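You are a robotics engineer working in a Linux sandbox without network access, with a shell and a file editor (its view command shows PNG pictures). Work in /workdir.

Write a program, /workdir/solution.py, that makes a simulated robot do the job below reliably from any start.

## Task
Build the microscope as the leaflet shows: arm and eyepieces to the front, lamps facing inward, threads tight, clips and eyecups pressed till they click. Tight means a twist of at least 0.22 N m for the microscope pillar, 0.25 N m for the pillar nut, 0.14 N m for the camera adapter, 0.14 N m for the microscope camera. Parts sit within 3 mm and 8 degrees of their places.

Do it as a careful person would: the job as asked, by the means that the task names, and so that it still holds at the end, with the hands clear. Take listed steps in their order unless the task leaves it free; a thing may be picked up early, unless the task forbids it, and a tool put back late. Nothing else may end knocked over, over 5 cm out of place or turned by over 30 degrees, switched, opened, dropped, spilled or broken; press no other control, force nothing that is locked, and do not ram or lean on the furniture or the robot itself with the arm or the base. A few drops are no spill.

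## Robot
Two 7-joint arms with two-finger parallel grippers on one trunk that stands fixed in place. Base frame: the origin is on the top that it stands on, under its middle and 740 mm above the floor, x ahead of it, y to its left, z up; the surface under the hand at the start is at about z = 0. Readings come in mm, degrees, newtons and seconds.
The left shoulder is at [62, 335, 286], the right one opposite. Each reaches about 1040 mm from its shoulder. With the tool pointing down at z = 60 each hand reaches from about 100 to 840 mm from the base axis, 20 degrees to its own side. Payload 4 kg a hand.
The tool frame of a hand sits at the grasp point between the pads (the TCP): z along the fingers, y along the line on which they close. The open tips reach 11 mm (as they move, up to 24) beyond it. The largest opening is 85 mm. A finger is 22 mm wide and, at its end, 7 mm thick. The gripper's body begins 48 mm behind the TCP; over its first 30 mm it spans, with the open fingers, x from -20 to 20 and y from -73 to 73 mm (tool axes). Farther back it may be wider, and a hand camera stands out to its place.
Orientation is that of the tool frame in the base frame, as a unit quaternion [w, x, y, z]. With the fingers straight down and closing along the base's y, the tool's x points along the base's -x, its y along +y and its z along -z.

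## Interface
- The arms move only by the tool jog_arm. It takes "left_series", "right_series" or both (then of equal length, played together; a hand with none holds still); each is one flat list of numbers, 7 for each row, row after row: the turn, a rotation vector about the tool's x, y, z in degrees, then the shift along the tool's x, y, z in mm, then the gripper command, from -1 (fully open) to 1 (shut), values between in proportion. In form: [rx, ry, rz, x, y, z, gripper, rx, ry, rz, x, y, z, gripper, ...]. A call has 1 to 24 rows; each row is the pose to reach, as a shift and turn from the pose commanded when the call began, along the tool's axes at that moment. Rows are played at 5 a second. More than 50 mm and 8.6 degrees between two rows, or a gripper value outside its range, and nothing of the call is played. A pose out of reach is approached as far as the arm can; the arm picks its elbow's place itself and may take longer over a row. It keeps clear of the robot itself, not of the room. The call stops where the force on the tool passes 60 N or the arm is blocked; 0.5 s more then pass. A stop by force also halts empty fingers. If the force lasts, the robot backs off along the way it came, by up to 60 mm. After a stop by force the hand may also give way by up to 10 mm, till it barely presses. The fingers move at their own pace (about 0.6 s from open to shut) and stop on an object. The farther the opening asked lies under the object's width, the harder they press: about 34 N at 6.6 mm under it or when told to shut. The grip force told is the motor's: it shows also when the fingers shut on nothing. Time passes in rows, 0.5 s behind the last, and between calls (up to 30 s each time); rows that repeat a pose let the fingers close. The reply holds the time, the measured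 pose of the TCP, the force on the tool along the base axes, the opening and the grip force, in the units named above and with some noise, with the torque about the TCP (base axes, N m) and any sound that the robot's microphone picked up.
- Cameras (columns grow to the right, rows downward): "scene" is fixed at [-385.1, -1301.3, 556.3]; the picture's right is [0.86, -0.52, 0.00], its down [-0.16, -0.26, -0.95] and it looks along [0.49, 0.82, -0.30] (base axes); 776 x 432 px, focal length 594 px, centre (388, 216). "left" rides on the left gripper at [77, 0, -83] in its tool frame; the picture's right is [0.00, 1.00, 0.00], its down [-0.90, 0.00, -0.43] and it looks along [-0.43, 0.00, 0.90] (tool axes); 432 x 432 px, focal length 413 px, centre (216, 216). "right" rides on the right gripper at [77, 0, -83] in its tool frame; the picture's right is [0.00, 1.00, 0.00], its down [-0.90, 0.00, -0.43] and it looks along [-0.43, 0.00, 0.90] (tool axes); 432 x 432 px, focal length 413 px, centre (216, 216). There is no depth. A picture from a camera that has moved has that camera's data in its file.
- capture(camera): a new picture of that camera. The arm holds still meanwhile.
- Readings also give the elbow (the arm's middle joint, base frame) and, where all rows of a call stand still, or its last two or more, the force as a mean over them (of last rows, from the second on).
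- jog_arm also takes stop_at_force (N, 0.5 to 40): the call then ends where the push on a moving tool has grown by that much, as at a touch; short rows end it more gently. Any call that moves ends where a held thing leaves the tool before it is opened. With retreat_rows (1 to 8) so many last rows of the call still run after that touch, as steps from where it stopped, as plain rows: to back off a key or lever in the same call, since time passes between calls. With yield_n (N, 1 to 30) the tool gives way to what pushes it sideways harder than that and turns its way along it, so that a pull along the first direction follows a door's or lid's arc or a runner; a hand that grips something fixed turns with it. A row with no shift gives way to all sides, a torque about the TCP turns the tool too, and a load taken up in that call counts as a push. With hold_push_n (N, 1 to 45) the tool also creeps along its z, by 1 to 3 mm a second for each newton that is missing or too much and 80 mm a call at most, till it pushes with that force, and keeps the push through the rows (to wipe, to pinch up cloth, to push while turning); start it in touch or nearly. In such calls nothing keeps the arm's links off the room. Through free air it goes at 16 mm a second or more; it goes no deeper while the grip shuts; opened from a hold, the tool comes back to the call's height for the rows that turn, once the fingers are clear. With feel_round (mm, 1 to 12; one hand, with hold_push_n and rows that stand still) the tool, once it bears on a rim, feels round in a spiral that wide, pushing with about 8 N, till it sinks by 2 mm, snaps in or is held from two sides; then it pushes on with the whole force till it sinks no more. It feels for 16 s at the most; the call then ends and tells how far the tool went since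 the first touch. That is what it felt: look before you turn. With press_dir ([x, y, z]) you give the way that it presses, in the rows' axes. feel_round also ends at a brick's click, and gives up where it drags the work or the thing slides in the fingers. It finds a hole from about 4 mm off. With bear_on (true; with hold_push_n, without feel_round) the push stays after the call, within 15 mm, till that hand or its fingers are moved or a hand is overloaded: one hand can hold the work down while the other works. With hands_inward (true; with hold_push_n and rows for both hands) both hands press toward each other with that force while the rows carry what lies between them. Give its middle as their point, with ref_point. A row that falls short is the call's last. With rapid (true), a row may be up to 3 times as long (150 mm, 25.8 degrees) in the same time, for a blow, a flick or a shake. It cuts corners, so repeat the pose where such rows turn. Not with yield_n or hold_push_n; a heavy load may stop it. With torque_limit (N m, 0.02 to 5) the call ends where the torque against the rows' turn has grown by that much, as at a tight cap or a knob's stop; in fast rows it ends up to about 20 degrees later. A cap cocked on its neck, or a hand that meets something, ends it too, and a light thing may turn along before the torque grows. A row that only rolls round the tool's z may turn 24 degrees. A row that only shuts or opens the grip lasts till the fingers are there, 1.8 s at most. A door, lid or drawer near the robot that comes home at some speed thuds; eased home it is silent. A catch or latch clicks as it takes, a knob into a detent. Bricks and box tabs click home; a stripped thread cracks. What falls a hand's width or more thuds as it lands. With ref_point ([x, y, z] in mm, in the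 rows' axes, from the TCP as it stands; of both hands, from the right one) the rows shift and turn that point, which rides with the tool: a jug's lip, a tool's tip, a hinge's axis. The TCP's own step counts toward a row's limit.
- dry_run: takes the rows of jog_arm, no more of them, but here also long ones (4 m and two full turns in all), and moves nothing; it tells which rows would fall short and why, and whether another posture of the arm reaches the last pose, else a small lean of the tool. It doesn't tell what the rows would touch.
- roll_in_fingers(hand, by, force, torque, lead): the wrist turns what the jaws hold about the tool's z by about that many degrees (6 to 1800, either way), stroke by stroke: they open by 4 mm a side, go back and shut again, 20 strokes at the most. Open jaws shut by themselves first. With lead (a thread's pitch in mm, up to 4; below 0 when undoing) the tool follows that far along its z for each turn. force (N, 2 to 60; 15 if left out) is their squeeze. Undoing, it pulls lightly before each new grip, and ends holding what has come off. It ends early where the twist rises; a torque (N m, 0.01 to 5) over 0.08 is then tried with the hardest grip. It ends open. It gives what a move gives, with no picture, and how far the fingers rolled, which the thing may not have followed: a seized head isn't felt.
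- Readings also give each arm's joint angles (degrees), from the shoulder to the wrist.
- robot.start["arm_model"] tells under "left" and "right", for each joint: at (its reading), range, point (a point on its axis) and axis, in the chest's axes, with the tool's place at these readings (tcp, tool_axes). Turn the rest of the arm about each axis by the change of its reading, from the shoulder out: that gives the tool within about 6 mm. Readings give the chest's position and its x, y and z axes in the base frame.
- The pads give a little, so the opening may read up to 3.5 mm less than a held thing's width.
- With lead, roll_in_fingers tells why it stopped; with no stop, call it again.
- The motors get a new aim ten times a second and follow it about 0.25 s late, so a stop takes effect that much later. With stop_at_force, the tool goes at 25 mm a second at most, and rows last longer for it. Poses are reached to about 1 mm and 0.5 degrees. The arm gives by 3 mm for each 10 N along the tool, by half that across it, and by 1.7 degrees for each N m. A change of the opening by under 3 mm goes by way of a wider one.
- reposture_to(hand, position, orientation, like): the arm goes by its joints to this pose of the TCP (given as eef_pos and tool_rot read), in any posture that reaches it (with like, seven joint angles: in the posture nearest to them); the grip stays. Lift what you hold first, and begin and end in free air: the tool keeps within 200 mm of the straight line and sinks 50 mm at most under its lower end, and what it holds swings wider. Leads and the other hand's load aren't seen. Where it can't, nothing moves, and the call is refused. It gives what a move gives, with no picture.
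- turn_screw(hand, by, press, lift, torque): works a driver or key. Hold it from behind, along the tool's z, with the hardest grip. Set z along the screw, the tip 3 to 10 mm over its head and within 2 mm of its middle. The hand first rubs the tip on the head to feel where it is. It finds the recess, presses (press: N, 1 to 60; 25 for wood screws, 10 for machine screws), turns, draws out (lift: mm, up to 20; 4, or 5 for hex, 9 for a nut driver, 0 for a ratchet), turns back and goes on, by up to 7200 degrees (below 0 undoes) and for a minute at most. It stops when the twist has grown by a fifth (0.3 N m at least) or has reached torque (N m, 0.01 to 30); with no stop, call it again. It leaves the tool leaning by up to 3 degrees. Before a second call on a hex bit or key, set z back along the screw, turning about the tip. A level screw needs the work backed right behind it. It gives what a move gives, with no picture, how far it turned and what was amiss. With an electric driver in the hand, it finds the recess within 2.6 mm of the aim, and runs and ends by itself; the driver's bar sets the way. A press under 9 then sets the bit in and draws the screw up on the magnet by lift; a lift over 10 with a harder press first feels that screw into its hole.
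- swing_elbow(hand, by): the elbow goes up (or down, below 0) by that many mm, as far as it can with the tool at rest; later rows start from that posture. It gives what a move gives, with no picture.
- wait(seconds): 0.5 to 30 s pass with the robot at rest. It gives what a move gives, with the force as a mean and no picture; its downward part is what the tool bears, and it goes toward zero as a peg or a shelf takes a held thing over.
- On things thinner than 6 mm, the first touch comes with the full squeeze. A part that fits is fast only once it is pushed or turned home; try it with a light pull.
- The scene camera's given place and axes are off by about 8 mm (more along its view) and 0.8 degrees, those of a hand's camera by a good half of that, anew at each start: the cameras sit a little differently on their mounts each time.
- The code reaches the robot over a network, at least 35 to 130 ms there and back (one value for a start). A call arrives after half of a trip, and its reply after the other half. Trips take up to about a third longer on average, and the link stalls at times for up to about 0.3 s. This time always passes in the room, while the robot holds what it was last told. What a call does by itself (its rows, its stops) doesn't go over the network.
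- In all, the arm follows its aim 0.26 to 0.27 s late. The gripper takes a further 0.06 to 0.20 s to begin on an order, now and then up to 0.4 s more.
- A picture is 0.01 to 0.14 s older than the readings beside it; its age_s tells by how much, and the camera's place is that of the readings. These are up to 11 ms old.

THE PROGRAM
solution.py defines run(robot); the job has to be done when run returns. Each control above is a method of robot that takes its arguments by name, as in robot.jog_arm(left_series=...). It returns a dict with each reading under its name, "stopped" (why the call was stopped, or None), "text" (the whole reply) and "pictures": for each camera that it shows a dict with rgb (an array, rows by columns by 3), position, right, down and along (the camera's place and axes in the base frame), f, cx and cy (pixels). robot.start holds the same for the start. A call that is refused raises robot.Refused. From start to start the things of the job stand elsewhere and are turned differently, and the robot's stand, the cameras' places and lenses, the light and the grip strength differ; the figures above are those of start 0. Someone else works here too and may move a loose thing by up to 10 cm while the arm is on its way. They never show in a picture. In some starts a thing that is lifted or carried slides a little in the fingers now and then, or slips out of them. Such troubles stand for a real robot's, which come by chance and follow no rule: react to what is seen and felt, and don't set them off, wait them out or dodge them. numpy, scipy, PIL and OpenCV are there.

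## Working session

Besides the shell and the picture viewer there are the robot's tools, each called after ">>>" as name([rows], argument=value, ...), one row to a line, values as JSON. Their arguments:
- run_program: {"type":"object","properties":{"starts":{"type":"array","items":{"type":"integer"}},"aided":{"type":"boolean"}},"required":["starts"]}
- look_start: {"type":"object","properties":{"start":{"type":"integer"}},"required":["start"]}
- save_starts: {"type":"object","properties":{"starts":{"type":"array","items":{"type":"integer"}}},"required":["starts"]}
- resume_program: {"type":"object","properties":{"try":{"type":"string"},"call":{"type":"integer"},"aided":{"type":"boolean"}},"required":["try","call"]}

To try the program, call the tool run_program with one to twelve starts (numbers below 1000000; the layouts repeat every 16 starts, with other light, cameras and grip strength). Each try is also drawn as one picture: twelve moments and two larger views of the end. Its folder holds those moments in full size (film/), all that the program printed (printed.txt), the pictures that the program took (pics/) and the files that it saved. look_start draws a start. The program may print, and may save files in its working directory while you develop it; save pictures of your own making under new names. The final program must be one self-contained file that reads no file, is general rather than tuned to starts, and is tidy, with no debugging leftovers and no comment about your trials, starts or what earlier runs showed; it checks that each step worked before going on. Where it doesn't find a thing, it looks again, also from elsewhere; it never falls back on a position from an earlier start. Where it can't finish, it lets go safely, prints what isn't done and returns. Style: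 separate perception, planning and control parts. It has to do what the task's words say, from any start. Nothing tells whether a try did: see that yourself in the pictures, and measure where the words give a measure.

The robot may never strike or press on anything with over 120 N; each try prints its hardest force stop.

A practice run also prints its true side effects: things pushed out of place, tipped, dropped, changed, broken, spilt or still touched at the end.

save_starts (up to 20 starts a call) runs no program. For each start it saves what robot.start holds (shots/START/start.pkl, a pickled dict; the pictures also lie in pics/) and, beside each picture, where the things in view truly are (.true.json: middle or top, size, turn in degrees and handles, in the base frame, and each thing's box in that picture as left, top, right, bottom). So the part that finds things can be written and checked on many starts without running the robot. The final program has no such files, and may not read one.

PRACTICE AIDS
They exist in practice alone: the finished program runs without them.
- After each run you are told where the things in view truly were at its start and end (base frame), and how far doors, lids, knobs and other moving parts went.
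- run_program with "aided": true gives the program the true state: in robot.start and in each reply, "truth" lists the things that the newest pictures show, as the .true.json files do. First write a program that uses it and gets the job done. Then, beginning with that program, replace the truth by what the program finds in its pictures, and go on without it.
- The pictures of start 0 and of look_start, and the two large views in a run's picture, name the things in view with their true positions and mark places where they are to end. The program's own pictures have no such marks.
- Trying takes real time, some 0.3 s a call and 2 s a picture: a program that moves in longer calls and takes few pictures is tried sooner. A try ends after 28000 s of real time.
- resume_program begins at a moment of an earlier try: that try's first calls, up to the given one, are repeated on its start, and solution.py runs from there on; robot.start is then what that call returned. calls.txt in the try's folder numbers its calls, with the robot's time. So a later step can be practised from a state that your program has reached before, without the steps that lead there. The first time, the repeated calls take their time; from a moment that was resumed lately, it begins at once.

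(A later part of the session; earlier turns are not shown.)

```bash
cd /workdir; for s in 17 2; do echo "#### $s"; grep -E 'strength|  X |^ *[0-9]+ +[0-9]+ X|True' runs/034_start$s/log.txt | grep -v 'lower\|X text' | cut -c1-150 | head -130; done
```

```text
#### 17
   8     23 strength [33.1, 32.7]
 197    376   stroke 1419 True -0.08 [-1.2 -0.5 -0.1] [ 0.   -0.02 -0.12] [0.07 0.1 ]
 202    382   X start hand 22.4 [-0.01  0.01  0.01  0.01] [-1.14  2.09  0.06] B-90 P-172
 209    388   X step hand 19.6 [0.17 0.14 0.12 0.14] [ 0.28  0.36 -3.49] B-90 P-174
 215    394   X step hand 16.6 [0.18 0.15 0.13 0.13] [-0.44 -0.36 -3.55] B-90 P-177
 221    399   X step hand 13.8 [0.27 0.27 0.24 0.2 ] [-2.11  1.26 -3.29] B-90 P-179
 228    406   X step hand 10.6 [0.31 0.29 0.26 0.27] [ 0.14 -0.29 -3.66] B-90 P178
 237    414   X long hand 10.6 [0.27 0.27 0.24 0.22 0.25 0.2  0.21 0.21 0.23] [ 0.16 -0.17 -3.37] B-90 P178
 241    417   X back hand 11.0 [-0.31 -0.29 -0.3 ] [ 0.28  0.65 -3.28] B-90 P178
 245    420   X back hand 12.7 [-0.25 -0.25 -0.25] [-0.11  0.48  0.14] B-90 P180
 249    424   X back hand 14.3 [-0.25 -0.27 -0.27] [ 0.19  0.41 -0.11] B-90 P-179
 253    427   X back hand 15.7 [-0.24 -0.23 -0.23] [ 0.51  0.04 -3.13] B-90 P-177
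 257    430   X back hand 17.2 [-0.22 -0.2  -0.21] [ 2.46 -1.19 -3.52] B-90 P-176
 261    433   X back hand 19.0 [-0.2  -0.22 -0.2 ] [ 1.66 -2.79 -3.31] B-90 P-174
 265    436   X back hand 20.4 [-0.16 -0.16 -0.14] [ 1.42 -3.22 -3.25] B-90 P-173
 269    442   X regripped hand 21.0 [0.01 0.   0.  ] [-0.23 -0.31  2.73] B-90 P-173
 274    447   X limit 0.20 hand 17.4 [0.02 0.01 0.   0.02] [0.15 0.07 0.1 ] B-90 P-176
 278    451   X regripped hand 17.4 [-0.02 -0.02  0.03] [-0.07  0.17 -0.1 ] B-90 P-176
 283    456   X probe hand 16.3 [0.22 0.24 0.22 0.2 ] [-0.12 -0.25  0.19] B-90 P-177
 288    460   X probe hand 14.7 [0.28 0.23 0.23 0.23] [-0.04 -0.37 -0.14] B-90 P-178
 293    464   X probe hand 13.6 [0.21 0.2  0.21 0.2 ] [ 0.29 -0.59  0.24] B-90 P-179
 298    468   X probe hand 12.2 [0.28 0.25 0.25 0.24] [-0.06  0.    0.4 ] B-90 P179
 302    473   X regripped hand 11.6 [0.01 0.01 0.02] [-0.29 -0.12  0.03] B-90 P179
 307    477   X limit 0.30 hand 9.9 [-0.12 -0.18 -0.16 -0.12] [-0.13  0.05  0.16] B-90 P177
 311    482   X regripped hand 10.4 [0.04 0.03 0.01] [ 0.33 -0.61 -0.08] B-90 P178
 316    486   X probe hand 9.3 [0.35 0.29 0.32 0.3 ] [-0.27 -0.5   0.16] B-90 P177
 321    490   X probe hand 7.6 [0.29 0.31 0.33 0.27] [-0.07 -0.2   0.16] B-90 P175
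 326    494   X probe hand 6.5 [0.34 0.36 0.36 0.3 ] [-0.13 -0.49  0.3 ] B-90 P174
 331    499   X probe hand 4.9 [0.4  0.35 0.38 0.35] [-0.15 -0.82  0.05] B-90 P172
 584    909   stroke 2170 True -0.18 [1.5 0.9 0.5] [ 0.   -0.02 -0.14] [-1.07  0.41]
 589    914   X start hand -8.0 [0.04 0.07 0.   0.01] [-0.02 -0.08  0.32] B-90 P172 S16 A-83 C-128 N159
 595    921   X step hand -10.9 [0.15 0.11 0.06 0.06] [-1.78  2.03 -2.6 ] B-90 P172 S16 A-83 C-128 N156
 602    927   X step hand -13.8 [0.16 0.12 0.1  0.09] [ 0.03  0.17 -2.94] B-90 P172 S16 A-84 C-128 N153
 608    932   X step hand -16.9 [0.21 0.26 0.16 0.16] [-1.4  -2.48 -2.66] B-90 P172 S16 A-84 C-128 N150
 615    939   X step hand -19.9 [0.28 0.22 0.13 0.13] [ 0.24  0.08 -0.07] B-90 P172 S16 A-84 C-128 N147
 621    944   X step hand -23.0 [0.35 0.28 0.23 0.17] [ 0.18 -0.2   0.01] B-90 P172 S16 A-84 C-128 N144
 630    953   X long hand -23.0 [0.17 0.17 0.12 0.09 0.13 0.11 0.09 0.08 0.11] [ 0.19 -0.29 -0.01] B-90 P172 S16 A-84 C-128 N144
 634    956   X back hand -22.1 [-0.28 -0.27 -0.18] [0.3 0.4 0. ] B-90 P172 S16 A-84 C-128 N145
 638    958   X back hand -21.5 [-0.23 -0.18 -0.17] [0.33 0.37 0.36] B-90 P172 S16 A-84 C-128 N146
 642    961   X back hand -20.4 [-0.3  -0.26 -0.1 ] [ 0.27  0.6  -0.06] B-90 P172 S16 A-84 C-128 N147
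 646    964   X back hand -19.5 [-0.27 -0.16 -0.21] [0.57 0.44 0.14] B-90 P172 S16 A-84 C-128 N147
 650    967   X back hand -18.3 [-0.26 -0.15 -0.12] [0.34 0.37 0.1 ] B-90 P172 S16 A-83 C-128 N148
 654    970   X back hand -17.5 [-0.26 -0.17 -0.1 ] [0.15 0.18 0.1 ] B-90 P172 S16 A-83 C-128 N149
 658    973   X back hand -16.3 [-0.2  -0.21 -0.18] [0.15 0.5  0.04] B-90 P172 S16 A-83 C-128 N150
 662    979   X regripped hand -16.2 [-0.01  0.02  0.03] [-0.36 -0.28  2.44] B-90 P172 S16 A-83 C-128 N150
 667    983   X limit 0.25 hand -17.6 [-0.05 -0.03 -0.04 -0.03] [-0.17 -0.09  0.19] B-90 P172 S16 A-83 C-128 N149
 671    988   X regripped hand -17.5 [0.01 0.04 0.03] [0.08 0.45 0.39] B-90 P172 S16 A-83 C-128 N149
 676    992   X probe hand -17.5 [0.   0.02 0.02 0.03] [0.31 0.21 0.96] B-90 P172 S16 A-83 C-128 N149
 681    996   X probe hand -17.9 [0.23 0.27 0.13 0.17] [ 0.27 -0.32  0.29] B-90 P172 S16 A-83 C-128 N148
 686   1000   X probe hand -18.8 [0.27 0.19 0.19 0.15] [-0.03 -0.42  0.06] B-90 P172 S16 A-84 C-128 N148
 691   1004   X probe hand -19.1 [0.26 0.18 0.17 0.13] [0.03 0.09 0.28] B-90 P172 S16 A-84 C-128 N148
 695   1009   X regripped hand -19.5 [0.05 0.02 0.05] [ 0.09 -0.07  0.06] B-90 P172 S16 A-84 C-128 N148
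 700   1015   X limit 0.33 hand -23.0 [-0.11 -0.05  0.    0.  ] [-0.19 -0.38  0.08] B-90 P172 S16 A-84 C-128 N144
 704   1020   X regripped hand -22.8 [0.01 0.04 0.02] [-0.03  0.04  0.21] B-90 P172 S16 A-84 C-128 N144
 709   1024   X probe hand -23.2 [0.26 0.17 0.17 0.15] [0.01 0.08 0.06] B-90 P172 S16 A-84 C-128 N144
 714   1028   X probe hand -23.5 [0.26 0.19 0.26 0.21] [ 0.13 -0.44 -0.24] B-90 P172 S16 A-84 C-128 N143
 719   1032   X probe hand -24.2 [0.35 0.26 0.23 0.19] [0.01 0.17 0.24] B-90 P172 S16 A-84 C-128 N143
 724   1036   X probe hand -24.5 [0.25 0.19 0.25 0.2 ] [-0.16 -0.41 -0.02] B-90 P172 S16 A-84 C-128 N142
 761   1075   X after nut B-90 P167 A-89 C-134 N134 Z-138 H94
 771   1084 X arm skew 1.33
 794   1114   X arm start hand -89.3 [-0.02 -0.02  0.02  0.01] [-0.07  0.05  0.36] B-90 P167 S11 A-89 C-134 N134
 798   1118   X about -0.38
 799   1118   X arm ccw hand -88.8 [-0.38] [-0.77  0.39  0.23] B-90 P168 S11 A-88 C-133 N134
 803   1122   X about -0.34
 804   1122   X arm ccw hand -87.8 [-0.28] [-0.98 -0.22  0.09] B-90 P169 S12 A-87 C-132 N136
 808   1127   X about -0.33
 809   1127   X arm ccw hand -86.7 [-0.26] [-1.34  0.03  0.02] B-90 P169 S13 A-87 C-131 N136
 813   1131   X about 0.28
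 814   1131   X arm cw hand -87.0 [0.29] [0.39 0.24 0.29] B-90 P169 S13 A-87 C-131 N136
 818   1135   X about 0.37
 819   1135   X arm cw hand -88.4 [0.38] [1.06 0.   0.42] B-90 P168 S11 A-88 C-133 N135
 823   1140   X about 0.36
 824   1140   X arm cw hand -90.3 [0.26] [ 1.29 -0.17  0.07] B-90 P166 S10 A-90 C-135 N133
 834   1149 X end B-90 P166 S10 A-90 C-135 N133
 834   1149 X arm skew -0.42
 837   1156 not reached left True 25 15 left hand would fall short: row 3, 4, 5, 6, 7, 8 (row 3: joint 6 at its end (1 is at the shoulder); short by 5
1053   1483   stroke 1063 True -0.69 [ 0.6 -0.8 -0.1] [ 0.05  0.01 -0.07] [-0.84 -0.08]
1116   1549   X after adapter B-90 P166 A-90 C-135 N133 Z-156 H-99
1170   1606   X after adapter B-90 P166 A-91 C-135 N133 Z-157 H-109
1236   1763   stroke 1062 True -0.85 [ 0.5 -0.9  0.8] [ 0.02 -0.03 -0.02] [-1.2   0.75]
1275   1804   X after camera B-90 P166 A-91 C-136 N133 Z-158 H-113
1313   1845   X after camera B-90 P166 A-91 C-136 N133 Z-159 H-117
#### 2
   8     25 strength [16.8, 25.7]
 217    409   stroke 1417 True 0.72 [0.3 1.  0. ] [ 0.    0.01 -0.15] [1.94 0.25]
 222    417   X start hand -64.6 [-0.06 -0.01 -0.01 -0.01] [ 1.19  0.2  -0.04] B-89 P-7
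 228    422   X step hand -67.2 [0.22 0.21 0.18 0.19] [ 2.37 -1.43 -0.23] B-89 P-9
 235    429   X step hand -70.3 [0.23 0.23 0.21 0.24] [ 0.35 -0.21  0.09] B-89 P-12
 241    435   X step hand -73.0 [0.29 0.3  0.3  0.26] [-0.99 -1.    2.69] B-89 P-15
 250    444   X long hand -73.0 [0.26 0.28 0.27 0.26 0.25 0.24 0.25 0.25 0.24] [-1.3  -0.79  2.6 ] B-89 P-15
 254    448   X back hand -72.4 [-0.15 -0.12 -0.17] [-0.53 -2.4   0.71] B-89 P-15
 258    451   X back hand -70.9 [-0.26 -0.28 -0.23] [-0.22  0.57  0.25] B-89 P-15
 262    455   X back hand -69.6 [-0.32 -0.26 -0.28] [-0.08  0.5   2.45] B-89 P-14
 266    458   X back hand -68.2 [-0.24 -0.23 -0.26] [0.05 0.11 0.14] B-89 P-13
 270    461   X back hand -66.3 [-0.24 -0.23 -0.23] [-0.17  0.23  0.13] B-89 P-11
 274    465   X back hand -64.7 [-0.16 -0.23 -0.17] [0.78 2.36 0.12] B-89 P-9
 278    468   X back hand -63.5 [-0.2  -0.22 -0.19] [-1.33  1.93  0.55] B-89 P-8
 282    473   X regripped hand -63.0 [0.   0.   0.01] [1.61 0.76 0.6 ] B-89 P-8
 287    478   X limit 0.20 hand -64.7 [-0.05 -0.05 -0.01 -0.03] [0.21 0.   0.1 ] B-89 P-9
 291    483   X regripped hand -64.7 [ 0.01  0.03 -0.01] [-0.1  -0.01  0.01] B-89 P-9
 296    487   X probe hand -65.8 [0.22 0.18 0.19 0.19] [ 0.1  -0.25 -0.29] B-89 P-10
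 301    492   X probe hand -67.0 [0.27 0.24 0.25 0.2 ] [-0.19 -0.1   0.24] B-89 P-12
 306    496   X probe hand -68.4 [0.21 0.24 0.24 0.2 ] [1.15 2.16 0.47] B-89 P-12
 311    501   X probe hand -70.3 [0.3  0.28 0.23 0.24] [ 2.68 -0.33  0.12] B-89 P-13
 315    506   X regripped hand -70.3 [ 0.02  0.02 -0.01] [1.4  0.39 0.11] B-89 P-13
 320    512   X limit 0.30 hand -74.6 [-0.1  -0.11 -0.15 -0.11] [ 0.18 -0.13  0.22] B-89 P-16
 324    516   X regripped hand -74.6 [ 0.    0.03 -0.01] [-2.45 -0.14  0.83] B-89 P-16
 329    521   X probe hand -75.5 [0.32 0.3  0.27 0.24] [-0.67  0.18 -0.11] B-89 P-16
 334    525   X probe hand -76.9 [0.33 0.32 0.26 0.31] [-1.7   2.62  0.73] B-89 P-17
 339    530   X probe hand -78.7 [0.36 0.3  0.36 0.31] [-1.23  2.79  0.04] B-89 P-18
 344    534   X probe hand -80.3 [0.27 0.24 0.18 0.21] [ 1.12  2.12 -0.08] B-89 P-18
 647   1047   stroke 2172 True -1.98 [0.2 0.4 0.3] [ 0.05  0.   -0.14] [-0.95 -0.39]
 652   1055   X start hand 79.9 [-0.01  0.    0.01  0.01] [-0.01 -0.24  0.28] B-89 P-18 S2 A-82 C-122 N-69
 658   1061   X step hand 76.9 [0.17 0.11 0.12 0.09] [-1.11 -2.46  0.29] B-89 P-18 S2 A-82 C-122 N-72
 665   1067   X step hand 74.0 [0.2  0.15 0.1  0.07] [-0.66  0.01 -0.1 ] B-89 P-18 S2 A-82 C-122 N-75
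 671   1073   X step hand 71.0 [0.19 0.14 0.08 0.07] [-0.83 -0.33  2.95] B-89 P-18 S2 A-82 C-122 N-77
 677   1079   X step hand 68.2 [0.21 0.17 0.15 0.11] [-1.44 -0.17  3.09] B-89 P-18 S2 A-82 C-122 N-80
 683   1085   X step hand 65.3 [0.25 0.21 0.15 0.16] [-2.46  0.81  0.43] B-89 P-18 S2 A-82 C-123 N-83
 690   1092   X step hand 62.3 [0.34 0.25 0.17 0.12] [-0.19 -0.82  2.68] B-89 P-18 S2 A-83 C-123 N-84
 696   1098   X step hand 59.3 [0.33 0.34 0.25 0.19] [ 0.28 -2.66  0.93] B-89 P-19 S1 A-84 C-124 N-87
 705   1107   X long hand 58.9 [0.19 0.17 0.11 0.15 0.08 0.05 0.02 0.   0.  ] [-0.26 -2.56  0.55] B-89 P-19 S1 A-84 C-124 N-87
 709   1110   X back hand 59.5 [-0.34 -0.22 -0.21] [ 2.65 -1.37 -0.09] B-89 P-19 S1 A-83 C-124 N-86
 713   1113   X back hand 60.6 [-0.23 -0.22 -0.19] [ 2.7  -1.3   0.34] B-89 P-19 S1 A-83 C-124 N-86
 717   1117   X back hand 61.5 [-0.26 -0.21 -0.11] [ 2.81 -2.08  1.68] B-89 P-19 S1 A-83 C-123 N-85
 721   1120   X back hand 62.7 [-0.29 -0.19 -0.13] [ 3.73 -0.44  1.53] B-89 P-19 S1 A-83 C-123 N-84
 725   1123   X back hand 63.8 [-0.25 -0.2  -0.13] [ 3.82 -0.16  1.51] B-89 P-19 S1 A-83 C-123 N-83
 729   1126   X back hand 64.5 [-0.23 -0.19 -0.13] [ 2.3  -1.62  2.17] B-89 P-19 S1 A-83 C-123 N-82
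 733   1130   X back hand 65.6 [-0.22 -0.2  -0.12] [ 0.76 -1.43  2.63] B-89 P-19 S1 A-83 C-123 N-81
 737   1134   X regripped hand 66.1 [ 0.02 -0.01 -0.03] [-0.14 -0.08  0.21] B-89 P-19 S1 A-83 C-123 N-81
 742   1139   X limit 0.25 hand 65.1 [-0.18 -0.13 -0.11 -0.12] [0.27 0.57 0.04] B-89 P-19 S1 A-83 C-123 N-82
 746   1144   X regripped hand 65.6 [-0.04 -0.05 -0.05] [-0.83 -0.13  2.92] B-89 P-19 S1 A-83 C-123 N-81
 751   1148   X probe hand 65.2 [0.21 0.14 0.12 0.05] [-0.66 -0.09  2.53] B-89 P-19 S1 A-83 C-123 N-81
 756   1153   X probe hand 64.8 [0.2  0.15 0.2  0.18] [-2.11  0.22  2.89] B-89 P-19 S1 A-83 C-123 N-82
 761   1157   X probe hand 64.4 [0.21 0.16 0.17 0.14] [-0.67 -0.53  4.3 ] B-89 P-19 S1 A-83 C-123 N-82
 766   1161   X probe hand 63.6 [0.26 0.23 0.16 0.14] [1.14 2.   2.43] B-89 P-19 S1 A-83 C-124 N-82
 770   1167   X regripped hand 63.6 [-0.04 -0.02  0.  ] [-2.34  0.92  0.55] B-89 P-19 S1 A-83 C-123 N-82
 775   1173   X limit 0.33 hand 60.1 [-0.19 -0.17 -0.16 -0.1 ] [-0.66 -0.29  0.21] B-89 P-19 S1 A-83 C-123 N-85
 779   1178   X regripped hand 60.5 [ 0.02 -0.04 -0.01] [0.2  0.08 0.2 ] B-89 P-19 S1 A-83 C-123 N-85
 784   1182   X probe hand 60.2 [0.24 0.22 0.15 0.1 ] [ 0.12 -0.07  0.19] B-89 P-19 S1 A-83 C-124 N-85
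 789   1187   X probe hand 59.3 [0.26 0.23 0.14 0.14] [ 0.45  0.11 -3.85] B-89 P-19 S1 A-84 C-124 N-86
 794   1192   X probe hand 59.0 [0.2  0.15 0.12 0.09] [ 2.33 -0.74 -3.6 ] B-89 P-19 S1 A-84 C-124 N-86
 799   1196   X probe hand 58.6 [0.17 0.14 0.1  0.1 ] [ 0.11  0.19 -0.66] B-89 P-19 S1 A-84 C-124 N-86
 855   1260   X after nut B-89 P-23 A-88 C-128 N-93 Z-118 H97 D-179
 865   1271 X arm skew 1.46
 889   1302   X arm start hand -87.8 [-0.01  0.01 -0.03 -0.04] [0.1  0.23 3.02] B-89 P-23 S-3 A-88 C-128 N-93
 893   1307   X about -0.29
 894   1307   X arm ccw hand -87.2 [-0.21] [0.51 1.99 2.65] B-89 P-23 S-2 A-87 C-127 N-93
 898   1312   X about -0.39
 899   1312   X arm ccw hand -86.3 [-0.39] [2.22 2.07 2.29] B-89 P-22 S-2 A-86 C-126 N-92
 903   1316   X about -0.29
 904   1316   X arm ccw hand -85.3 [-0.25] [ 0.83 -0.15  3.08] B-89 P-21 S-1 A-85 C-126 N-91
 908   1321   X about 0.35
 909   1321   X arm cw hand -85.6 [0.31] [1.18 0.07 2.96] B-89 P-21 S-1 A-85 C-126 N-91
 913   1326   X about 0.31
 914   1326   X arm cw hand -87.3 [0.24] [2.99 0.24 1.67] B-89 P-23 S-3 A-87 C-127 N-93
 918   1331   X about 0.28
 919   1331   X arm cw hand -89.0 [0.25] [2.06 0.57 3.48] B-89 P-24 S-4 A-89 C-129 N-94
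 930   1342 X end B-89 P-24 S-4 A-89 C-129 N-94
 930   1342 X arm skew 0.52
1165   1709   stroke 1071 True -0.69 [0.3 0.7 0.9] [-0.03  0.03 -0.04] [ 0.83 -0.06]
1213   1763   X after adapter B-89 P-24 A-89 C-130 N-94 Z-149 H-99 D-161
1251   1806   X after adapter B-89 P-24 A-90 C-130 N-94 Z-150 H-104 D-166
1327   1976   stroke 1084 True -2.95 [ 1.  -0.7  0.2] [-0.04  0.04  0.01] [-0.44  0.17]
1375   2030   X after camera B-89 P-25 A-90 C-131 N-94 Z-152 H-111 D-174
1425   2086   X after camera B-89 P-25 A-91 C-131 N-94 Z-154 H-118 D177
```

```bash
cd /workdir && sed -n '/===== fit the zoom/,$p' runs/034_start17/log.txt | grep -v '^ *[0-9]* *[0-9]*   \(lower\|force\)' | cut -c1-230 | head -210
```

```text
 834   1149 ===== fit the zoom body real 1417 cpu 97
 835   1149 TRUTH base 288,-266,21 y-90 t0 | sleeve 363,-266,88 y10 t0 | arm 312,-266,170 y-90 t0 | collar 363,-266,210 y-135 t0 | pillar 363,-266,126 y166 t0 | nut 363,-266,230 y133 t0
 837   1156 not reached left True 25 15 left hand would fall short: row 3, 4, 5, 6, 7, 8 (row 3: joint 6 at its end (1 is at the shoulder); short by 50.0 mm and 2.0 degrees; another posture of the arm reaches the last pose)
 839   1156 plan zoom left grip 0 tilt 15 az 45 len 21.16 cost 2.47
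 843   1167 seen zoom [-0.79 -0.11  0.   -0.    0.    0.  ] 0.59 k0843_34
 853   1180 grip 58.40 41.6 [ 0.46 -0.44  0.33] [-0.21  0.33  0.3  -0.19  0.02 -0.4 ]
 855   1181 in hand [-0.45 -0.36 -0.59 -0.12 -0.09 -0.01] 0.67 k0855_35
 860   1189 hold 0.94 58.40 k0860_36
 863   1191 hold 0.93 58.40 k0863_37
 863   1191 locate focus arm [-0.21 -1.56 -0.   -0.   -0.    0.52] 0.50 1675 k0863_38
 889   1222 after [-0.44  0.19 -0.57 -0.05 -0.01  0.  ] 0.75 1037 k0889_39
 889   1222 ===== fit the viewing head real 1475 cpu 105
 890   1222 TRUTH base 288,-266,21 y-90 t0 | sleeve 363,-266,88 y10 t0 | arm 312,-266,170 y-90 t0 | collar 363,-266,210 y-135 t0 | body 268,-266,158 y-153 t0 | pillar 363,-266,126 y166 t0 | nut 363,-266,230 y133 t0
 893   1235 plan head right grip 0 tilt 0 az 90 len 12.30 cost 1.71
 897   1241 seen head [ 0.46  0.22  0.   -0.    0.    0.04] 0.74 k0897_40
 907   1254 grip 31.50 42.0 [0.72 0.02 0.06] [-0.09  0.22  0.04  0.15  0.33 -0.03]
 909   1255 in hand [-0.34 -0.71 -0.74 -0.48  0.3   0.13] 0.68 k0909_41
 914   1266 hold 0.81 31.50 k0914_42
 918   1269 hold 0.79 31.50 k0918_43
 918   1269 locate zoom body [ 0.22  0.01  0.   -0.    0.   -0.  ] 0.58 352 k0918_44
 943   1296 after [-0.25 -0.16 -0.94 -0.13  0.02 -0.23] 0.66 1527 k0943_45
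 943   1296 ===== straighten the viewing head real 1542 cpu 116
 944   1296 TRUTH base 288,-266,21 y-90 t0 | sleeve 363,-266,88 y10 t0 | arm 312,-266,170 y-90 t0 | collar 363,-266,210 y-135 t0 | body 268,-266,158 y-153 t0 | head 252,-265,237 y-90 t0 | pillar 363,-266,126 y166 t0 | nut 363,-266
 944   1296 locate viewing head [-0.15  0.3  -0.   -0.   -0.   -0.28] 0.63 1534 k0944_46
 944   1296 skew viewing head -0.18
 944   1296 ===== fit the relay lens real 1545 cpu 117
 945   1296 TRUTH base 288,-266,21 y-90 t0 | sleeve 363,-266,88 y10 t0 | arm 312,-266,170 y-90 t0 | collar 363,-266,210 y-135 t0 | body 268,-266,158 y-153 t0 | head 252,-265,237 y-90 t0 | pillar 363,-266,126 y166 t0 | nut 363,-266
 947   1296 plan relay right grip 0 tilt 25 az 0 len 8.58 cost 2.31
 951   1308 seen relay [-0.79 -0.49  0.    0.    0.    0.  ] 0.63 k0951_47
 964   1322 grip 20.10 42.1 [-0.11  0.2   0.37] [-1.   -0.29 -0.59 -0.09  0.29  0.14]
 966   1323 in hand [-0.98 -0.07 -0.04  0.12  0.64  0.01] 0.60 k0966_48
 970   1331 hold 0.90 20.10 k0970_49
 974   1334 hold 0.91 20.10 k0974_50
 974   1334 locate viewing head [ 0.02  0.62 -0.    0.    0.   -0.37] 0.67 2644 k0974_51
 999   1363 after [ 0.17 -0.06 -1.22 -0.09  0.01  0.  ] 0.68 197 k0999_52
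 999   1363 ===== fit the camera adapter real 1610 cpu 122
1000   1363 TRUTH base 288,-266,21 y-90 t0 | sleeve 363,-266,88 y10 t0 | arm 312,-266,170 y-90 t0 | collar 363,-266,210 y-135 t0 | body 268,-266,158 y-153 t0 | head 252,-265,237 y-90 t0 | lens 277,-266,261 y78 t0 | pillar 363,-266
1002   1363 plan adapter right grip 0 tilt 0 az 270 len 13.50 cost 1.40
1006   1370 seen adapter [-0.4  -0.15  0.    0.    0.   -0.  ] 0.74 k1006_53
1015   1382 grip 34.20 41.9 [-0.01 -0.11 -0.2 ] [ 0.32 -0.08  0.09  0.    0.16  0.16]
1017   1383 in hand [-0.    0.2   0.04  0.48  0.   -0.  ] 0.68 k1017_54
1021   1392 hold 0.72 34.20 k1021_55
1024   1394 hold 0.77 34.20 k1024_56
1024   1394 locate viewing head [-0.33 -0.27 -0.    0.    0.    0.17] 0.54 1260 k1024_57
1040   1414   stroke 78 False 2.50 [-1.5  0.1  7.7] [0.   0.07 0.05] [ 0.25 -0.2 ]
1041   1420   regrip 34.20 42.2 [-0.1 -0.3  3.6] [ 0.17  0.49 47.02]
1042   1425   stroke 247 False 1.81 [1.2 0.  7.6] [-0.07 -0.05  0.04] [ 0.57 -1.29]
1043   1432   regrip 34.20 41.5 [-0.1 -0.2  0.1] [-0.21  0.62 46.49]
1044   1437   stroke 423 False 0.71 [ 0.2 -1.8 10.3] [0.08 0.02 0.03] [ 0.69 -0.97]
1045   1443   regrip 34.20 42.1 [ 0.2 -0.3  0. ] [-0.31  0.16 47.07]
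1046   1448   stroke 602 False 0.61 [-1.8 -0.1 10.6] [ 0.06 -0.05  0.06] [ 0.57 -0.32]
1047   1454   regrip 34.20 41.9 [ 2.  -0.7 -0.8] [-0.29 -0.22 46.77]
1048   1460   stroke 780 False 0.21 [-2.2 -0.6  7.2] [-0.11 -0.06  0.04] [0.36 0.44]
1049   1466   regrip 34.20 41.4 [0.5 0.8 0.4] [-0.67 -0.12 46.57]
1050   1471   stroke 959 False -0.69 [-2.2 -0.7 10.4] [ 0.1  -0.05 -0.02] [0.39 0.22]
1051   1477   regrip 34.20 41.8 [2.  0.8 0.9] [ 0.16 -0.72 46.66]
1052   1479   stroke 1010 False -0.59 [ 0.6 -1.4  6.9] [-0.02  0.07  0.01] [-0.39 -0.58]
1053   1483   stroke 1063 True -0.69 [ 0.6 -0.8 -0.1] [ 0.05  0.01 -0.07] [-0.84 -0.08]
1054   1486   regrip 34.20 41.5 [0.  1.7 1. ] [ 0.22  0.18 47.45]
1059   1491   tighten 0.05 0.14 [-3.06 -0.62 15.14] 14.01 [ 0.62  0.35 47.45]
1065   1497   tighten 0.02 0.06 [-1.21  0.92 13.77] 12.52 [ 0.72  0.45 47.45]
1070   1502   tighten 0.10 0.14 [-0.88  0.   13.94] 11.02 [ 0.82  0.55 47.45]
1075   1507   tighten 0.11 0.17 [-1.02  0.08 13.81] 9.87 [ 0.82  0.35 47.45]
1080   1513   tighten 0.10 0.17 [-0.89  0.15 13.75] 8.95 [ 0.82  0.35 47.45]
1085   1518   tighten 0.12 0.15 [-0.54  0.12 11.71] 7.91 [ 0.82  0.35 47.45]
1090   1523   tighten 0.09 0.16 [-0.85 -0.15 14.1 ] 7.00 [ 0.72  0.45 47.45]
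1095   1528   tighten 0.14 0.17 [-1.07 -0.43 14.04] 5.96 [ 0.72  0.45 47.45]
1100   1533   tighten 0.11 0.15 [-0.67 -1.02 13.97] 5.04 [ 0.82  0.55 47.45]
1105   1539   tighten 0.12 0.18 [-0.45 -0.66 14.09] 4.13 [ 0.62  0.55 47.45]
1110   1544   tighten 0.14 0.19 [-0.64 -0.71 14.37] 3.09 [ 0.82  0.55 47.45]
1115   1549   tighten 0.13 0.20 [-0.92 -0.91 14.15] 1.95 [ 0.52  0.45 47.45]
1116   1549   X after adapter B-90 P166 A-90 C-135 N133 Z-156 H-99
1117   1552   regrip 34.20 41.4 [-0.1  0.4  0.3] [-1.28 -0.45 45.45]
1122   1558   tighten 0.13 0.16 [-1.92  0.79 14.7 ] 0.23 [-0.58 -0.68 45.35]
1128   1564   tighten 0.11 0.17 [-0.74 -0.1  14.16] -0.92 [-0.78 -0.58 45.25]
1133   1569   tighten 0.13 0.18 [-0.69 -0.33 14.09] -1.83 [-0.78 -0.58 45.25]
1138   1574   tighten 0.12 0.21 [-2.21  0.49 14.6 ] -2.75 [-0.68 -0.78 45.25]
1144   1580   tighten 0.11 0.17 [ 0.25 -0.51 12.1 ] -3.78 [-0.88 -0.68 45.25]
1149   1585   tighten 0.14 0.23 [-0.26 -0.5  14.21] -4.81 [-0.88 -0.78 45.25]
1154   1591   tighten 0.15 0.17 [-0.4  -0.65 14.2 ] -5.73 [-0.98 -0.78 45.25]
1159   1596   tighten 0.14 0.13 [-0.4  -1.32 14.35] -6.88 [-1.08 -0.68 45.15]
1164   1601   tighten 0.15 0.18 [-0.15 -0.76 14.35] -7.80 [-1.18 -0.78 45.25]
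1169   1606   tighten 0.12 0.17 [-0.5  -1.4  14.27] -8.95 [-1.38 -0.68 45.25]
1170   1606   X after adapter B-90 P166 A-91 C-135 N133 Z-157 H-109
1179   1616 ===== fit the camera real 1919 cpu 127
1180   1616 TRUTH base 288,-266,21 y-90 t0 | sleeve 363,-266,88 y9 t0 | arm 312,-265,170 y-91 t0 | collar 363,-266,210 y-135 t0 | body 268,-264,158 y-157 t0 | head 253,-259,237 y-109 t0 | lens 276,-267,261 y58 t0 | pillar 363,-266
1182   1616 plan camera right grip 0 tilt 0 az 180 len 24.00 cost 4.32
1186   1628 seen camera [-0.07 -0.4  -0.    0.    0.   -0.04] 0.53 k1186_58
1193   1638 grip 47.70 41.8 [-0.09  0.12  0.  ] [-0.03  0.14 -0.35  0.03 -0.23  0.  ]
1195   1639 in hand [ 0.3  -0.2  -0.67  0.01 -0.    0.01] 0.69 k1195_59
1200   1651 hold 0.92 47.70 k1200_60
1203   1653 hold 0.94 47.70 k1203_61
1203   1653 locate viewing head [ -0.34   1.87  -0.    -0.     0.   -17.98] 0.60 939 k1203_62
1219   1673   stroke 55 False 1.60 [-0.5 -0.7  7.7] [-0.02  0.1   0.05] [-0.13 -0.05]
1220   1680   regrip 47.70 41.3 [-0.5 -0.2 -0.2] [-0.3   0.61 39.85]
1221   1685   stroke 229 False 0.35 [-2.4  0.1  8.9] [-0.07  0.14  0.04] [ 0.34 -0.38]
1222   1691   regrip 47.70 41.4 [ 0.4 -0.1  0.5] [ 0.12 -0.08 40.53]
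1223   1696   stroke 410 False 0.35 [-0.3 -0.5  6.1] [-0.16 -0.06  0.04] [0.09 0.12]
1224   1703   regrip 47.70 40.8 [ 0.4 -0.5  0.1] [-0.18  0.06 39.24]
1225   1709   stroke 591 False -1.65 [-1.4 -1.2 10.5] [ 0.   -0.06  0.06] [ 0.49 -0.5 ]
1226   1716   regrip 47.70 41.0 [ 1.5 -0.4  0.7] [-0.4   0.49 41.34]
1227   1718   stroke 650 False 0.15 [ 0.9 -0.4  6.8] [0.03 0.03 0.01] [0.08 0.42]
1229   1727   stroke 774 False -0.05 [-0.9 -1.4 10.4] [ 0.2  -0.16  0.02] [0.01 0.25]
1230   1734   regrip 47.70 41.1 [-0.3  0.  -0.2] [ 0.28 -0.05 40.8 ]
1233   1748   stroke 952 False -0.85 [-1.2  1.4  9.2] [ 0.18 -0.08  0.01] [0.21 0.55]
1234   1754   regrip 47.70 41.6 [ 2.6  0.  -0.6] [-0.6  -1.65 40.6 ]
1236   1763   stroke 1062 True -0.85 [ 0.5 -0.9  0.8] [ 0.02 -0.03 -0.02] [-1.2   0.75]
1237   1766   regrip 47.70 41.4 [-0.1 -0.1 -0.4] [-0.13  0.12 40.8 ]
1242   1772   tighten 0.06 0.14 [-2.83 -1.1  14.61] -3.21 [-0.13  0.33 40.7 ]
1248   1778   tighten 0.10 0.16 [-1.5   0.7  13.97] -4.81 [-0.23  0.03 40.7 ]
1254   1783   tighten 0.12 0.13 [ 0.34  0.12 13.8 ] -5.62 [-0.43  0.03 40.7 ]
1259   1789   tighten 0.09 0.16 [ 0.46  0.17 13.53] -6.65 [-0.33  0.03 40.7 ]
1264   1794   tighten 0.12 0.16 [ 0.53  0.11 13.31] -7.68 [-0.13 -0.17 40.7 ]
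1269   1799   tighten 0.12 0.18 [ 0.03  0.28 13.84] -8.60 [-0.23 -0.07 40.7 ]
1274   1804   tighten 0.13 0.15 [-0.47 -0.13 15.5 ] -9.64 [-0.03 -0.17 40.7 ]
1275   1804   X after camera B-90 P166 A-91 C-136 N133 Z-158 H-113
1276   1808   regrip 47.70 41.8 [0.4 0.1 2.1] [-0.83  0.03 40.1 ]
1281   1813   tighten 0.13 0.14 [-2.9  -1.09 14.55] -11.71 [-0.66  0.42 40.  ]
1287   1819   tighten 0.14 0.16 [-1.48  0.71 14.06] -12.52 [-0.76  0.12 40.  ]
1292   1824   tighten 0.12 0.16 [-0.27 -0.39 13.65] -13.33 [-0.76  0.12 39.9 ]
1297   1830   tighten 0.14 0.18 [ 0.29 -0.19 13.67] -14.36 [-0.86  0.12 39.9 ]
1302   1835   tighten 0.12 0.16 [-0.21 -0.16 13.83] -15.17 [-0.86  0.02 39.9 ]
1307   1840   tighten 0.14 0.19 [-0.81 -0.57 13.73] -16.55 [-1.06  0.32 39.9 ]
1312   1845   tighten 0.15 0.18 [-0.86 -0.43 16.02] -17.49 [-1.06  0.32 39.9 ]
1313   1845   X after camera B-90 P166 A-91 C-136 N133 Z-159 H-117
1322   1855 ===== turn the head to the front after the camera real 2214 cpu 135
1323   1855 TRUTH base 288,-266,21 y-90 t0 | sleeve 363,-266,88 y9 t0 | arm 312,-265,170 y-91 t0 | collar 363,-266,210 y-136 t0 | body 268,-264,158 y-159 t0 | head 254,-256,237 y-117 t0 | lens 275,-267,261 y50 t0 | pillar 363,-266
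1323   1855 locate viewing head [ 0.28  0.42 -0.   -0.    0.   -8.84] 0.62 541 k1323_63
1323   1855 skew viewing head -27.20
1324   1855 plan camera right grip 0 tilt 0 az 180 len 24.00 cost 0.70
1327   1859 locate viewing head [-0.09 -0.08 -0.    0.   -0.   -0.14] 0.63 537 k1327_64
1337   1870 grip 49.30 41.1 [-0.35 -0.02  0.14] [-0.11 -0.08 -0.65 -0.11  0.03 -0.12]
1349   1890 locate viewing head [ 0.28  0.33 -0.   -0.    0.   -7.65] 0.59 536 k1349_65
1349   1890 skew viewing head -7.84
1350   1890 plan camera right grip 0 tilt 0 az 180 len 24.00 cost 0.70
1353   1893 locate viewing head [-0.03 -0.64 -0.    0.   -0.   -0.63] 0.61 536 k1353_66
1360   1903 grip 48.70 40.6 [-0.32 -0.17  2.51] [ 0.08 -0.02 -0.35 -0.    0.    0.08]
1371   1917 locate viewing head [ 0.56  0.02 -0.   -0.    0.   -7.67] 0.59 537 k1371_67
1371   1917 skew viewing head -8.34
1372   1917 plan camera right grip 0 tilt 0 az 180 len 24.00 cost 0.70
1375   1920 locate viewing head [-0.03 -0.07 -0.    0.   -0.   -0.48] 0.60 538 k1375_68
1385   1932 grip 48.40 41.2 [ 1.4  -1.74  2.56] [ 0.49  0.13 -0.15 -0.11  0.01 -0.16]
1397   1946 locate viewing head [-0.56  0.44 -0.   -0.   -0.   -7.5 ] 0.58 533 k1397_69
1397   1946 skew viewing head -8.19
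1397   1946 PRINT Trying to turn the head to the front after the camera: the viewing head stays askew.
1397   1946 locate viewing head [-0.03  0.   -0.   -0.    0.   -0.03] 0.58 529 k1397_70
1397   1946 skew viewing head -8.22
1398   1946 plan camera right grip 0 tilt 0 az 180 len 24.00 cost 0.70
1401   1950 locate viewing head [-0.17 -0.38 -0.    0.   -0.   -0.48] 0.60 536 k1401_71
1411   1962 grip 49.20 41.5 [-0.55 -0.14  2.53] [-0.32  0.16 -1.05 -0.12 -0.11 -0.37]
1423   1977 locate viewing head [ 0.22  0.72 -0.   -0.    0.   -7.37] 0.61 534 k1423_72
1423   1977 skew viewing head -8.04
1424   1977 plan camera right grip 0 tilt 0 az 180 len 24.00 cost 0.70
1427   1980 locate viewing head [ 0.02 -0.52 -0.    0.   -0.   -0.36] 0.60 537 k1427_73
1440   1995 grip 49.30 41.4 [-0.3  -0.27  2.9 ] [ 0.53  0.38 -0.75  0.01  0.11 -0.31]
1451   2008 locate viewing head [-0.01  0.14 -0.   -0.    0.   -7.43] 0.60 536 k1451_74
1451   2008 skew viewing head -8.03
1452   2008 plan camera right grip 0 tilt 0 az 180 len 24.00 cost 0.70
1455   2011 locate viewing head [-0.33 -0.32 -0.    0.   -0.   -0.45] 0.61 537 k1455_75
1466   2024 grip 49.40 40.9 [-0.18  0.06  0.38] [ 0.48  0.13 -0.25  0.09 -0.35 -0.05]
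1477   2039 locate viewing head [ 0.05  0.56 -0.   -0.    0.   -7.75] 0.59 537 k1477_76
1477   2039 skew viewing head -8.67
1477   2039 PRINT Trying to turn the head to the front after the camera: the viewing head stays askew.
1477   2039 locate viewing head [ 0.03  0.03 -0.   -0.    0.    0.05] 0.59 536 k1477_77
1477   2039 skew viewing head -8.62
1478   2039 plan camera right grip 0 tilt 0 az 180 len 24.00 cost 0.70
1481   2043 locate viewing head [-0.12 -0.34 -0.    0.   -0.   -0.49] 0.62 537 k1481_78
1491   2055 grip 48.70 41.7 [-0.28 -0.35  0.4 ] [-0.28  0.52 -0.45  0.02  0.34 -0.1 ]
1502   2068 locate viewing head [ 0.58  0.45 -0.   -0.    0.   -7.44] 0.59 536 k1502_79
1502   2068 skew viewing head -7.95
1503   2068 plan camera right grip 0 tilt 0 az 180 len 24.00 cost 0.70
1507   2072 locate viewing head [-0.02 -0.75 -0.    0.   -0.   -0.52] 0.60 536 k1507_80
1520   2087 grip 48.70 40.9 [0.08 0.12 0.32] [-0.09  0.38 -0.55 -0.02 -0.23 -0.03]
1531   2101 locate viewing head [ 0.56  0.08 -0.   -0.    0.   -7.55] 0.60 536 k1531_81
1531   2101 skew viewing head -8.56
1532   2101 plan camera right grip 0 tilt 0 az 180 len 24.00 cost 0.70
1535   2104 locate viewing head [-0.03 -0.49 -0.    0.   -0.   -0.47] 0.59 537 k1535_82
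1546   2117 grip 48.80 41.3 [-0.17 -0.31  0.3 ] [ 0.    0.58 -0.35 -0.11  0.01 -0.03]
1557   2130 locate viewing head [-0.55  0.09 -0.   -0.   -0.   -7.48] 0.59 536 k1557_83
1557   2130 skew viewing head -8.03
1557   2130 PRINT Trying to turn the head to the front after the camera: the viewing head stays askew.
1557   2130 locate viewing head [-0.05 -0.04 -0.   -0.    0.   -0.06] 0.59 516 k1557_84
1557   2130 skew viewing head -8.10
1558   2130 plan camera right grip 0 tilt 0 az 180 len 24.00 cost 0.70
1561   2134 locate viewing head [-0.26 -0.5  -0.    0.   -0.   -0.55] 0.60 535 k1561_85
1568   2144 grip 49.30 41.1 [-0.46 -0.05  2.51] [-0.15  0.05 -0.85  0.02  0.34 -0.2 ]
1579   2157 locate viewing head [-0.2   0.46 -0.   -0.    0.   -7.47] 0.61 536 k1579_86
1579   2157 skew viewing head -8.32
1580   2157 plan camera right grip 0 tilt 0 az 180 len 24.00 cost 0.70
1583   2160 locate viewing head [-0.08 -0.3  -0.    0.   -0.   -0.46] 0.60 538 k1583_87
1596   2174 grip 48.90 41.4 [-0.34 -0.12  2.77] [-0.11 -0.5  -1.15 -0.45  0.15  0.12]
1607   2188 locate viewing head [-0.08  0.63 -0.   -0.    0.   -8.03] 0.60 537 k1607_88
1607   2188 skew viewing head -8.55
1608   2188 plan camera right grip 0 tilt 0 az 180 len 24.00 cost 0.70
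1611   2190 locate viewing head [-0.01 -0.2  -0.    0.   -0.   -0.37] 0.62 536 k1611_89
1621   2202 grip 48.30 41.7 [ 0.   -0.12  0.03] [ 0.35  0.46 -0.75  0.11 -0.01 -0.48]
1632   2216 locate viewing head [ 0.27  0.25 -0.   -0.    0.   -7.33] 0.62 534 k1632_90
1632   2216 skew viewing head -8.11
1632   2216 PRINT Trying to turn the head to the front after the camera: the viewing head stays askew.
1632   2216 locate viewing head [ 0.01  0.01 -0.   -0.    0.    0.01] 0.61 538 k1632_91
1632   2216 skew viewing head -8.09
1633   2216 plan camera right grip 0 tilt 0 az 180 len 24.00 cost 0.70
1636   2219 locate viewing head [ 0.11 -0.13 -0.    0.    0.   -0.33] 0.60 538 k1636_92
1649   2234 grip 48.80 41.7 [-0.36 -0.31  2.89] [ 0.41  0.14 -0.95  0.    0.   -0.56]
1660   2247 locate viewing head [ 0.1   0.31 -0.   -0.    0.   -7.11] 0.59 535 k1660_93
1660   2247 skew viewing head -7.74
1661   2247 plan camera right grip 0 tilt 0 az 180 len 24.00 cost 0.70
1664   2250 locate viewing head [ 0.   -0.34 -0.    0.    0.   -0.59] 0.61 538 k1664_94
1675   2263 grip 48.70 41.2 [0.36 1.15 2.55] [-0.78 -0.02 -1.55  0.11 -0.01 -0.35]
1686   2277 locate viewing head [ 0.85  0.08 -0.   -0.    0.   -6.92] 0.59 537 k1686_95
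```

```bash
cd /workdir && for s in 19 20 22 27; do echo "#### $s"; grep -E 'strength' runs/034_start$s/log.txt; grep ' grip [0-9]' runs/034_start$s/log.txt | grep -v plan | awk '{printf "%s/%s ",$4,$5}'; echo; done;  for s in 20; do echo "#### $s"; grep -E '  X |^ *[0-9]+ +[0-9]+ X|True|tighten|=====' runs/034_start$s/log.txt | grep -v 'lower\|X text\|back\|regripped' | cut -c1-130 | sed -n '1,/fit the zoom/p'; done
```

```text
#### 19
   8     22 strength [18.0, 17.8]
21.60/21.9 33.40/21.4 67.80/22.0 37.40/21.9 39.40/22.1 39.50/21.7 68.00/22.0 58.20/21.8 31.70/22.2 
#### 20
   8     22 strength [17.2, 18.4]
21.60/22.9 33.80/22.6 68.00/23.0 38.00/22.9 40.20/22.2 39.90/22.4 68.10/22.4 58.50/22.6 30.40/22.8 20.10/23.0 33.80/22.9 33.60/23.4 47.90/22.7 48.00/22.7 48.20/22.6 48.00/22.7 47.70/22.5 48.20/22.7 48.00/22.3 48.00/22.7 48.00/22.5 48.00/23.2 48.40/23.0 48.10/22.5 48.40/22.5 48.00/22.4 48.20/23.1 47.80/22.2 48.00/22.6 47.90/22.9 47.90/22.3 48.10/23.1 48.40/22.9 47.90/22.8 48.10/22.4 47.80/23.3 47.90/22.3 
#### 22
   8     24 strength [18.7, 22.0]
22.00/26.5 32.70/26.4 67.90/26.9 37.70/26.5 39.60/26.9 67.90/27.0 58.20/26.7 31.50/26.7 31.70/26.5 19.40/26.9 33.40/27.1 48.10/27.4 48.20/26.5 48.00/26.3 48.10/26.5 48.00/26.4 48.10/26.7 48.30/26.6 48.10/26.8 48.00/26.3 48.00/26.6 48.00/26.6 48.00/26.6 48.00/26.4 48.00/26.9 47.80/26.5 48.20/26.6 47.80/26.3 48.20/26.0 48.00/26.0 48.10/27.0 48.20/26.8 48.00/26.3 48.10/26.5 48.30/27.0 48.10/27.2 47.80/26.8 
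#### 27
   8     25 strength [29.9, 29.5]
21.40/36.3 21.40/36.7 33.30/36.9 67.70/36.6 38.10/37.1 39.70/36.7 67.70/36.6 58.20/36.6 31.60/36.9 19.30/36.9 34.10/37.1 48.10/36.6 48.80/36.8 48.90/36.6 49.30/36.2 48.80/36.7 48.70/36.0 49.00/36.7 48.80/36.2 49.20/36.1 49.10/36.7 48.80/36.3 49.10/36.4 48.70/37.0 48.90/36.9 49.10/36.2 48.90/36.0 49.70/35.9 48.30/35.7 48.70/35.8 49.40/36.3 49.00/35.6 48.50/36.3 49.80/36.3 49.20/36.1 49.30/36.3 49.20/36.1 49.30/37.0 48.30/36.9 
#### 20
 118    212 ===== fit the pillar real 368 cpu 102
 193    376   stroke 1420 True 0.22 [-1.3 -0.1 -0.6] [ 0.01  0.05 -0.11] [-0.16 -0.06]
 198    381   X start hand 17.1 [-0.02  0.03  0.02  0.  ] [0.12 0.76 0.  ] B-93 P164
 204    387   X step hand 14.7 [0.2  0.15 0.18 0.19] [-0.28 -0.12  0.17] B-93 P162
 210    392   X step hand 11.5 [0.22 0.22 0.21 0.19] [-0.05 -0.11 -0.17] B-93 P159
 216    398   X step hand 8.5 [0.25 0.21 0.23 0.21] [ 0.26 -0.46  0.22] B-93 P157
 222    404   X step hand 5.6 [0.24 0.2  0.21 0.22] [ 1.55  2.17 -0.02] B-93 P156
 229    410   X step hand 2.7 [0.2  0.2  0.18 0.18] [0.2  0.04 0.04] B-93 P155
 235    416   X step hand -0.5 [0.21 0.16 0.16 0.16] [ 1.49 -2.41 -0.27] B-93 P155
 242    422   X step hand -3.4 [0.19 0.13 0.11 0.13] [-0.39 -0.55 -0.04] B-93 P155
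 248    428   X step hand -6.4 [0.17 0.12 0.12 0.1 ] [-0.27 -0.2   0.13] B-93 P155
 254    433   X step hand -9.5 [0.08 0.07 0.03 0.05] [-1.88  1.84  0.44] B-93 P155
 261    439   X step hand -12.4 [0.12 0.11 0.07 0.12] [ 1.51 -2.04 -0.09] B-93 P155
 268    446   X step hand -15.2 [0.23 0.26 0.23 0.21] [-0.45 -0.02  0.17] B-93 P155
 274    452   X step hand -18.4 [0.27 0.27 0.25 0.27] [-1.24  1.9   0.18] B-93 P155
 283    460   X long hand -18.5 [0.27 0.27 0.22 0.23 0.28 0.19 0.19 0.23 0.21] [-1.47  2.26  0.2 ] B-93 P154
 320    494   X limit 0.20 hand -14.3 [-0.02 -0.07 -0.08 -0.06] [ 0.   -0.17  0.29] B-93 P155
 329    502   X probe hand -14.9 [0.23 0.19 0.22 0.21] [ 0.12 -0.38  0.12] B-93 P155
 334    507   X probe hand -16.6 [0.21 0.2  0.21 0.19] [ 0.18  0.17 -3.15] B-93 P155
 339    512   X probe hand -17.9 [0.25 0.27 0.28 0.25] [ 1.69  1.78 -0.02] B-93 P154
 344    516   X probe hand -19.5 [0.24 0.2  0.18 0.17] [ 1.66  2.25 -0.36] B-93 P154
 353    532   X limit 0.30 hand -41.4 [0.25 0.2  0.24 0.2 ] [-2.27 -2.58  0.2 ] B-93 P154
 362    541   X probe hand -43.1 [0.27 0.18 0.18 0.18] [-0.33  0.52 -0.03] B-93 P154
 367    546   X probe hand -44.7 [0.16 0.16 0.17 0.13] [ 2.    1.29 -2.89] B-93 P154
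 372    550   X probe hand -45.9 [0.19 0.18 0.14 0.15] [-0.29 -0.03  0.1 ] B-93 P154
 377    554   X probe hand -47.8 [0.15 0.17 0.14 0.14] [0.32 0.13 0.18] B-93 P154
 385    564 ===== tighten the pillar real 756 cpu 107
 386    564 ===== fit the riser sleeve real 757 cpu 107
 463    664 ===== fit the focus arm real 850 cpu 114
 520    737 ===== straighten the focus arm real 908 cpu 119
 521    737 ===== fit the collar real 909 cpu 120
 576    802 ===== fit the pillar nut real 962 cpu 123
 685   1052   stroke 2172 True -0.99 [-0.6  0.3  0.2] [-0.01  0.   -0.15] [0.36 0.03]
 690   1058   X start hand -13.0 [-0.02 -0.01 -0.01 -0.02] [-0.29 -0.24  0.17] B-93 P154 S61 A-86 C-150 N152
 696   1064   X step hand -16.0 [0.16 0.13 0.1  0.05] [-0.01 -0.06  0.09] B-93 P154 S61 A-86 C-150 N149
 702   1069   X step hand -19.0 [0.18 0.14 0.1  0.09] [-0.05 -0.11  0.05] B-93 P154 S61 A-86 C-150 N146
 708   1075   X step hand -21.8 [0.18 0.18 0.15 0.15] [ 2.02  1.8  -0.17] B-93 P154 S61 A-86 C-150 N143
 715   1081   X step hand -25.0 [0.26 0.17 0.13 0.12] [-0.18 -0.04  0.3 ] B-93 P154 S61 A-86 C-150 N140
 721   1087   X step hand -27.8 [0.23 0.19 0.16 0.14] [-0.35 -0.35 -0.04] B-93 P154 S61 A-86 C-150 N138
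 727   1092   X step hand -30.9 [0.33 0.28 0.19 0.16] [-0.1   0.01  0.09] B-93 P153 S59 A-88 C-152 N135
 733   1098   X step hand -33.7 [0.29 0.27 0.19 0.21] [-0.3  -0.34 -0.23] B-93 P152 S58 A-89 C-153 N132
 742   1107   X long hand -33.9 [0.21 0.2  0.16 0.13 0.12 0.12 0.04 0.09 0.11] [-0.1   0.05 -0.11] B-93 P152 S58 A-89 C-153 N132
 779   1137   X limit 0.25 hand -28.2 [-0.13 -0.14 -0.13 -0.15] [ 0.37 -0.35  0.1 ] B-93 P152 S58 A-89 C-153 N137
 788   1146   X probe hand -28.4 [0.24 0.17 0.19 0.12] [ 0.17 -0.04  0.11] B-93 P152 S58 A-89 C-153 N137
 793   1150   X probe hand -28.6 [0.23 0.17 0.13 0.07] [-0.26 -0.18  0.14] B-93 P152 S58 A-89 C-153 N137
 798   1155   X probe hand -29.5 [0.24 0.19 0.17 0.11] [-0.12 -0.23  0.21] B-93 P152 S58 A-89 C-153 N136
 803   1159   X probe hand -29.8 [0.24 0.18 0.18 0.11] [-0.1   0.15  0.13] B-93 P152 S58 A-89 C-153 N136
 812   1170   X limit 0.33 hand -33.2 [-0.03 -0.04 -0.04 -0.07] [-0.26 -0.18  0.1 ] B-93 P152 S58 A-89 C-153 N133
 821   1178   X probe hand -33.5 [0.22 0.12 0.18 0.14] [-0.07 -0.26  0.21] B-93 P152 S58 A-89 C-153 N132
 826   1183   X probe hand -33.7 [0.23 0.15 0.17 0.16] [1.74 2.16 0.04] B-93 P152 S58 A-89 C-153 N132
 831   1187   X probe hand -34.4 [0.36 0.24 0.22 0.18] [ 0.42  0.08 -0.08] B-93 P151 S58 A-89 C-153 N132
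 836   1191   X probe hand -34.7 [0.27 0.25 0.15 0.11] [ 0.16 -0.06 -0.01] B-93 P151 S58 A-89 C-153 N131
 843   1200   tighten 0.20 0.35 [ 0.08 -0.41  0.22] -37.09 [ 0.31  0.05 25.6 ]
 848   1205   tighten 0.25 0.39 [-0.08 -0.36 -0.21] -38.90 [ 0.31  0.05 25.6 ]
 853   1211   tighten 0.29 0.40 [-0.15 -0.23  0.06] -39.88 [ 0.31  0.05 25.6 ]
 858   1216   tighten 0.22 0.34 [-0.02 -0.27  0.13] -40.71 [ 0.21  0.05 25.6 ]
 863   1222   tighten 0.22 0.37 [-0.57 -0.27  0.11] -42.20 [ 0.31 -0.05 25.6 ]
 868   1228   tighten 0.22 0.30 [-0.2  -0.14 -0.37] -43.69 [ 0.31 -0.05 25.6 ]
 873   1233   tighten 0.23 0.34 [-0.34 -0.37 -0.23] -45.03 [ 0.31  0.05 25.6 ]
 874   1233   X after nut B-93 P145 A-96 C-160 N122 Z32 H-88 D-91
 882   1243 ===== X turn the arm real 1523 cpu 132
 883   1243 X arm skew -2.56
 905   1268   X arm start hand -95.7 [ 0.02 -0.01  0.01  0.  ] [0.07 0.17 0.09] B-93 P145 S51 A-96 C-160 N122
 909   1273   X about -0.27
 910   1273   X arm ccw hand -95.5 [-0.26] [-0.8   0.44  0.36] B-93 P145 S51 A-96 C-160 N122
 914   1277   X about -0.39
 915   1277   X arm ccw hand -94.7 [-0.38] [-0.72  0.44  0.47] B-93 P146 S52 A-95 C-159 N123
 919   1281   X about -0.36
 920   1281   X arm ccw hand -93.6 [-0.35] [ 2.19 -1.55  0.06] B-93 P147 S53 A-94 C-158 N124
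 931   1292 X end B-93 P147 S53 A-94 C-158 N124
 931   1292 X arm skew -1.13
 931   1292 ===== fit the zoom body real 1593 cpu 135
```

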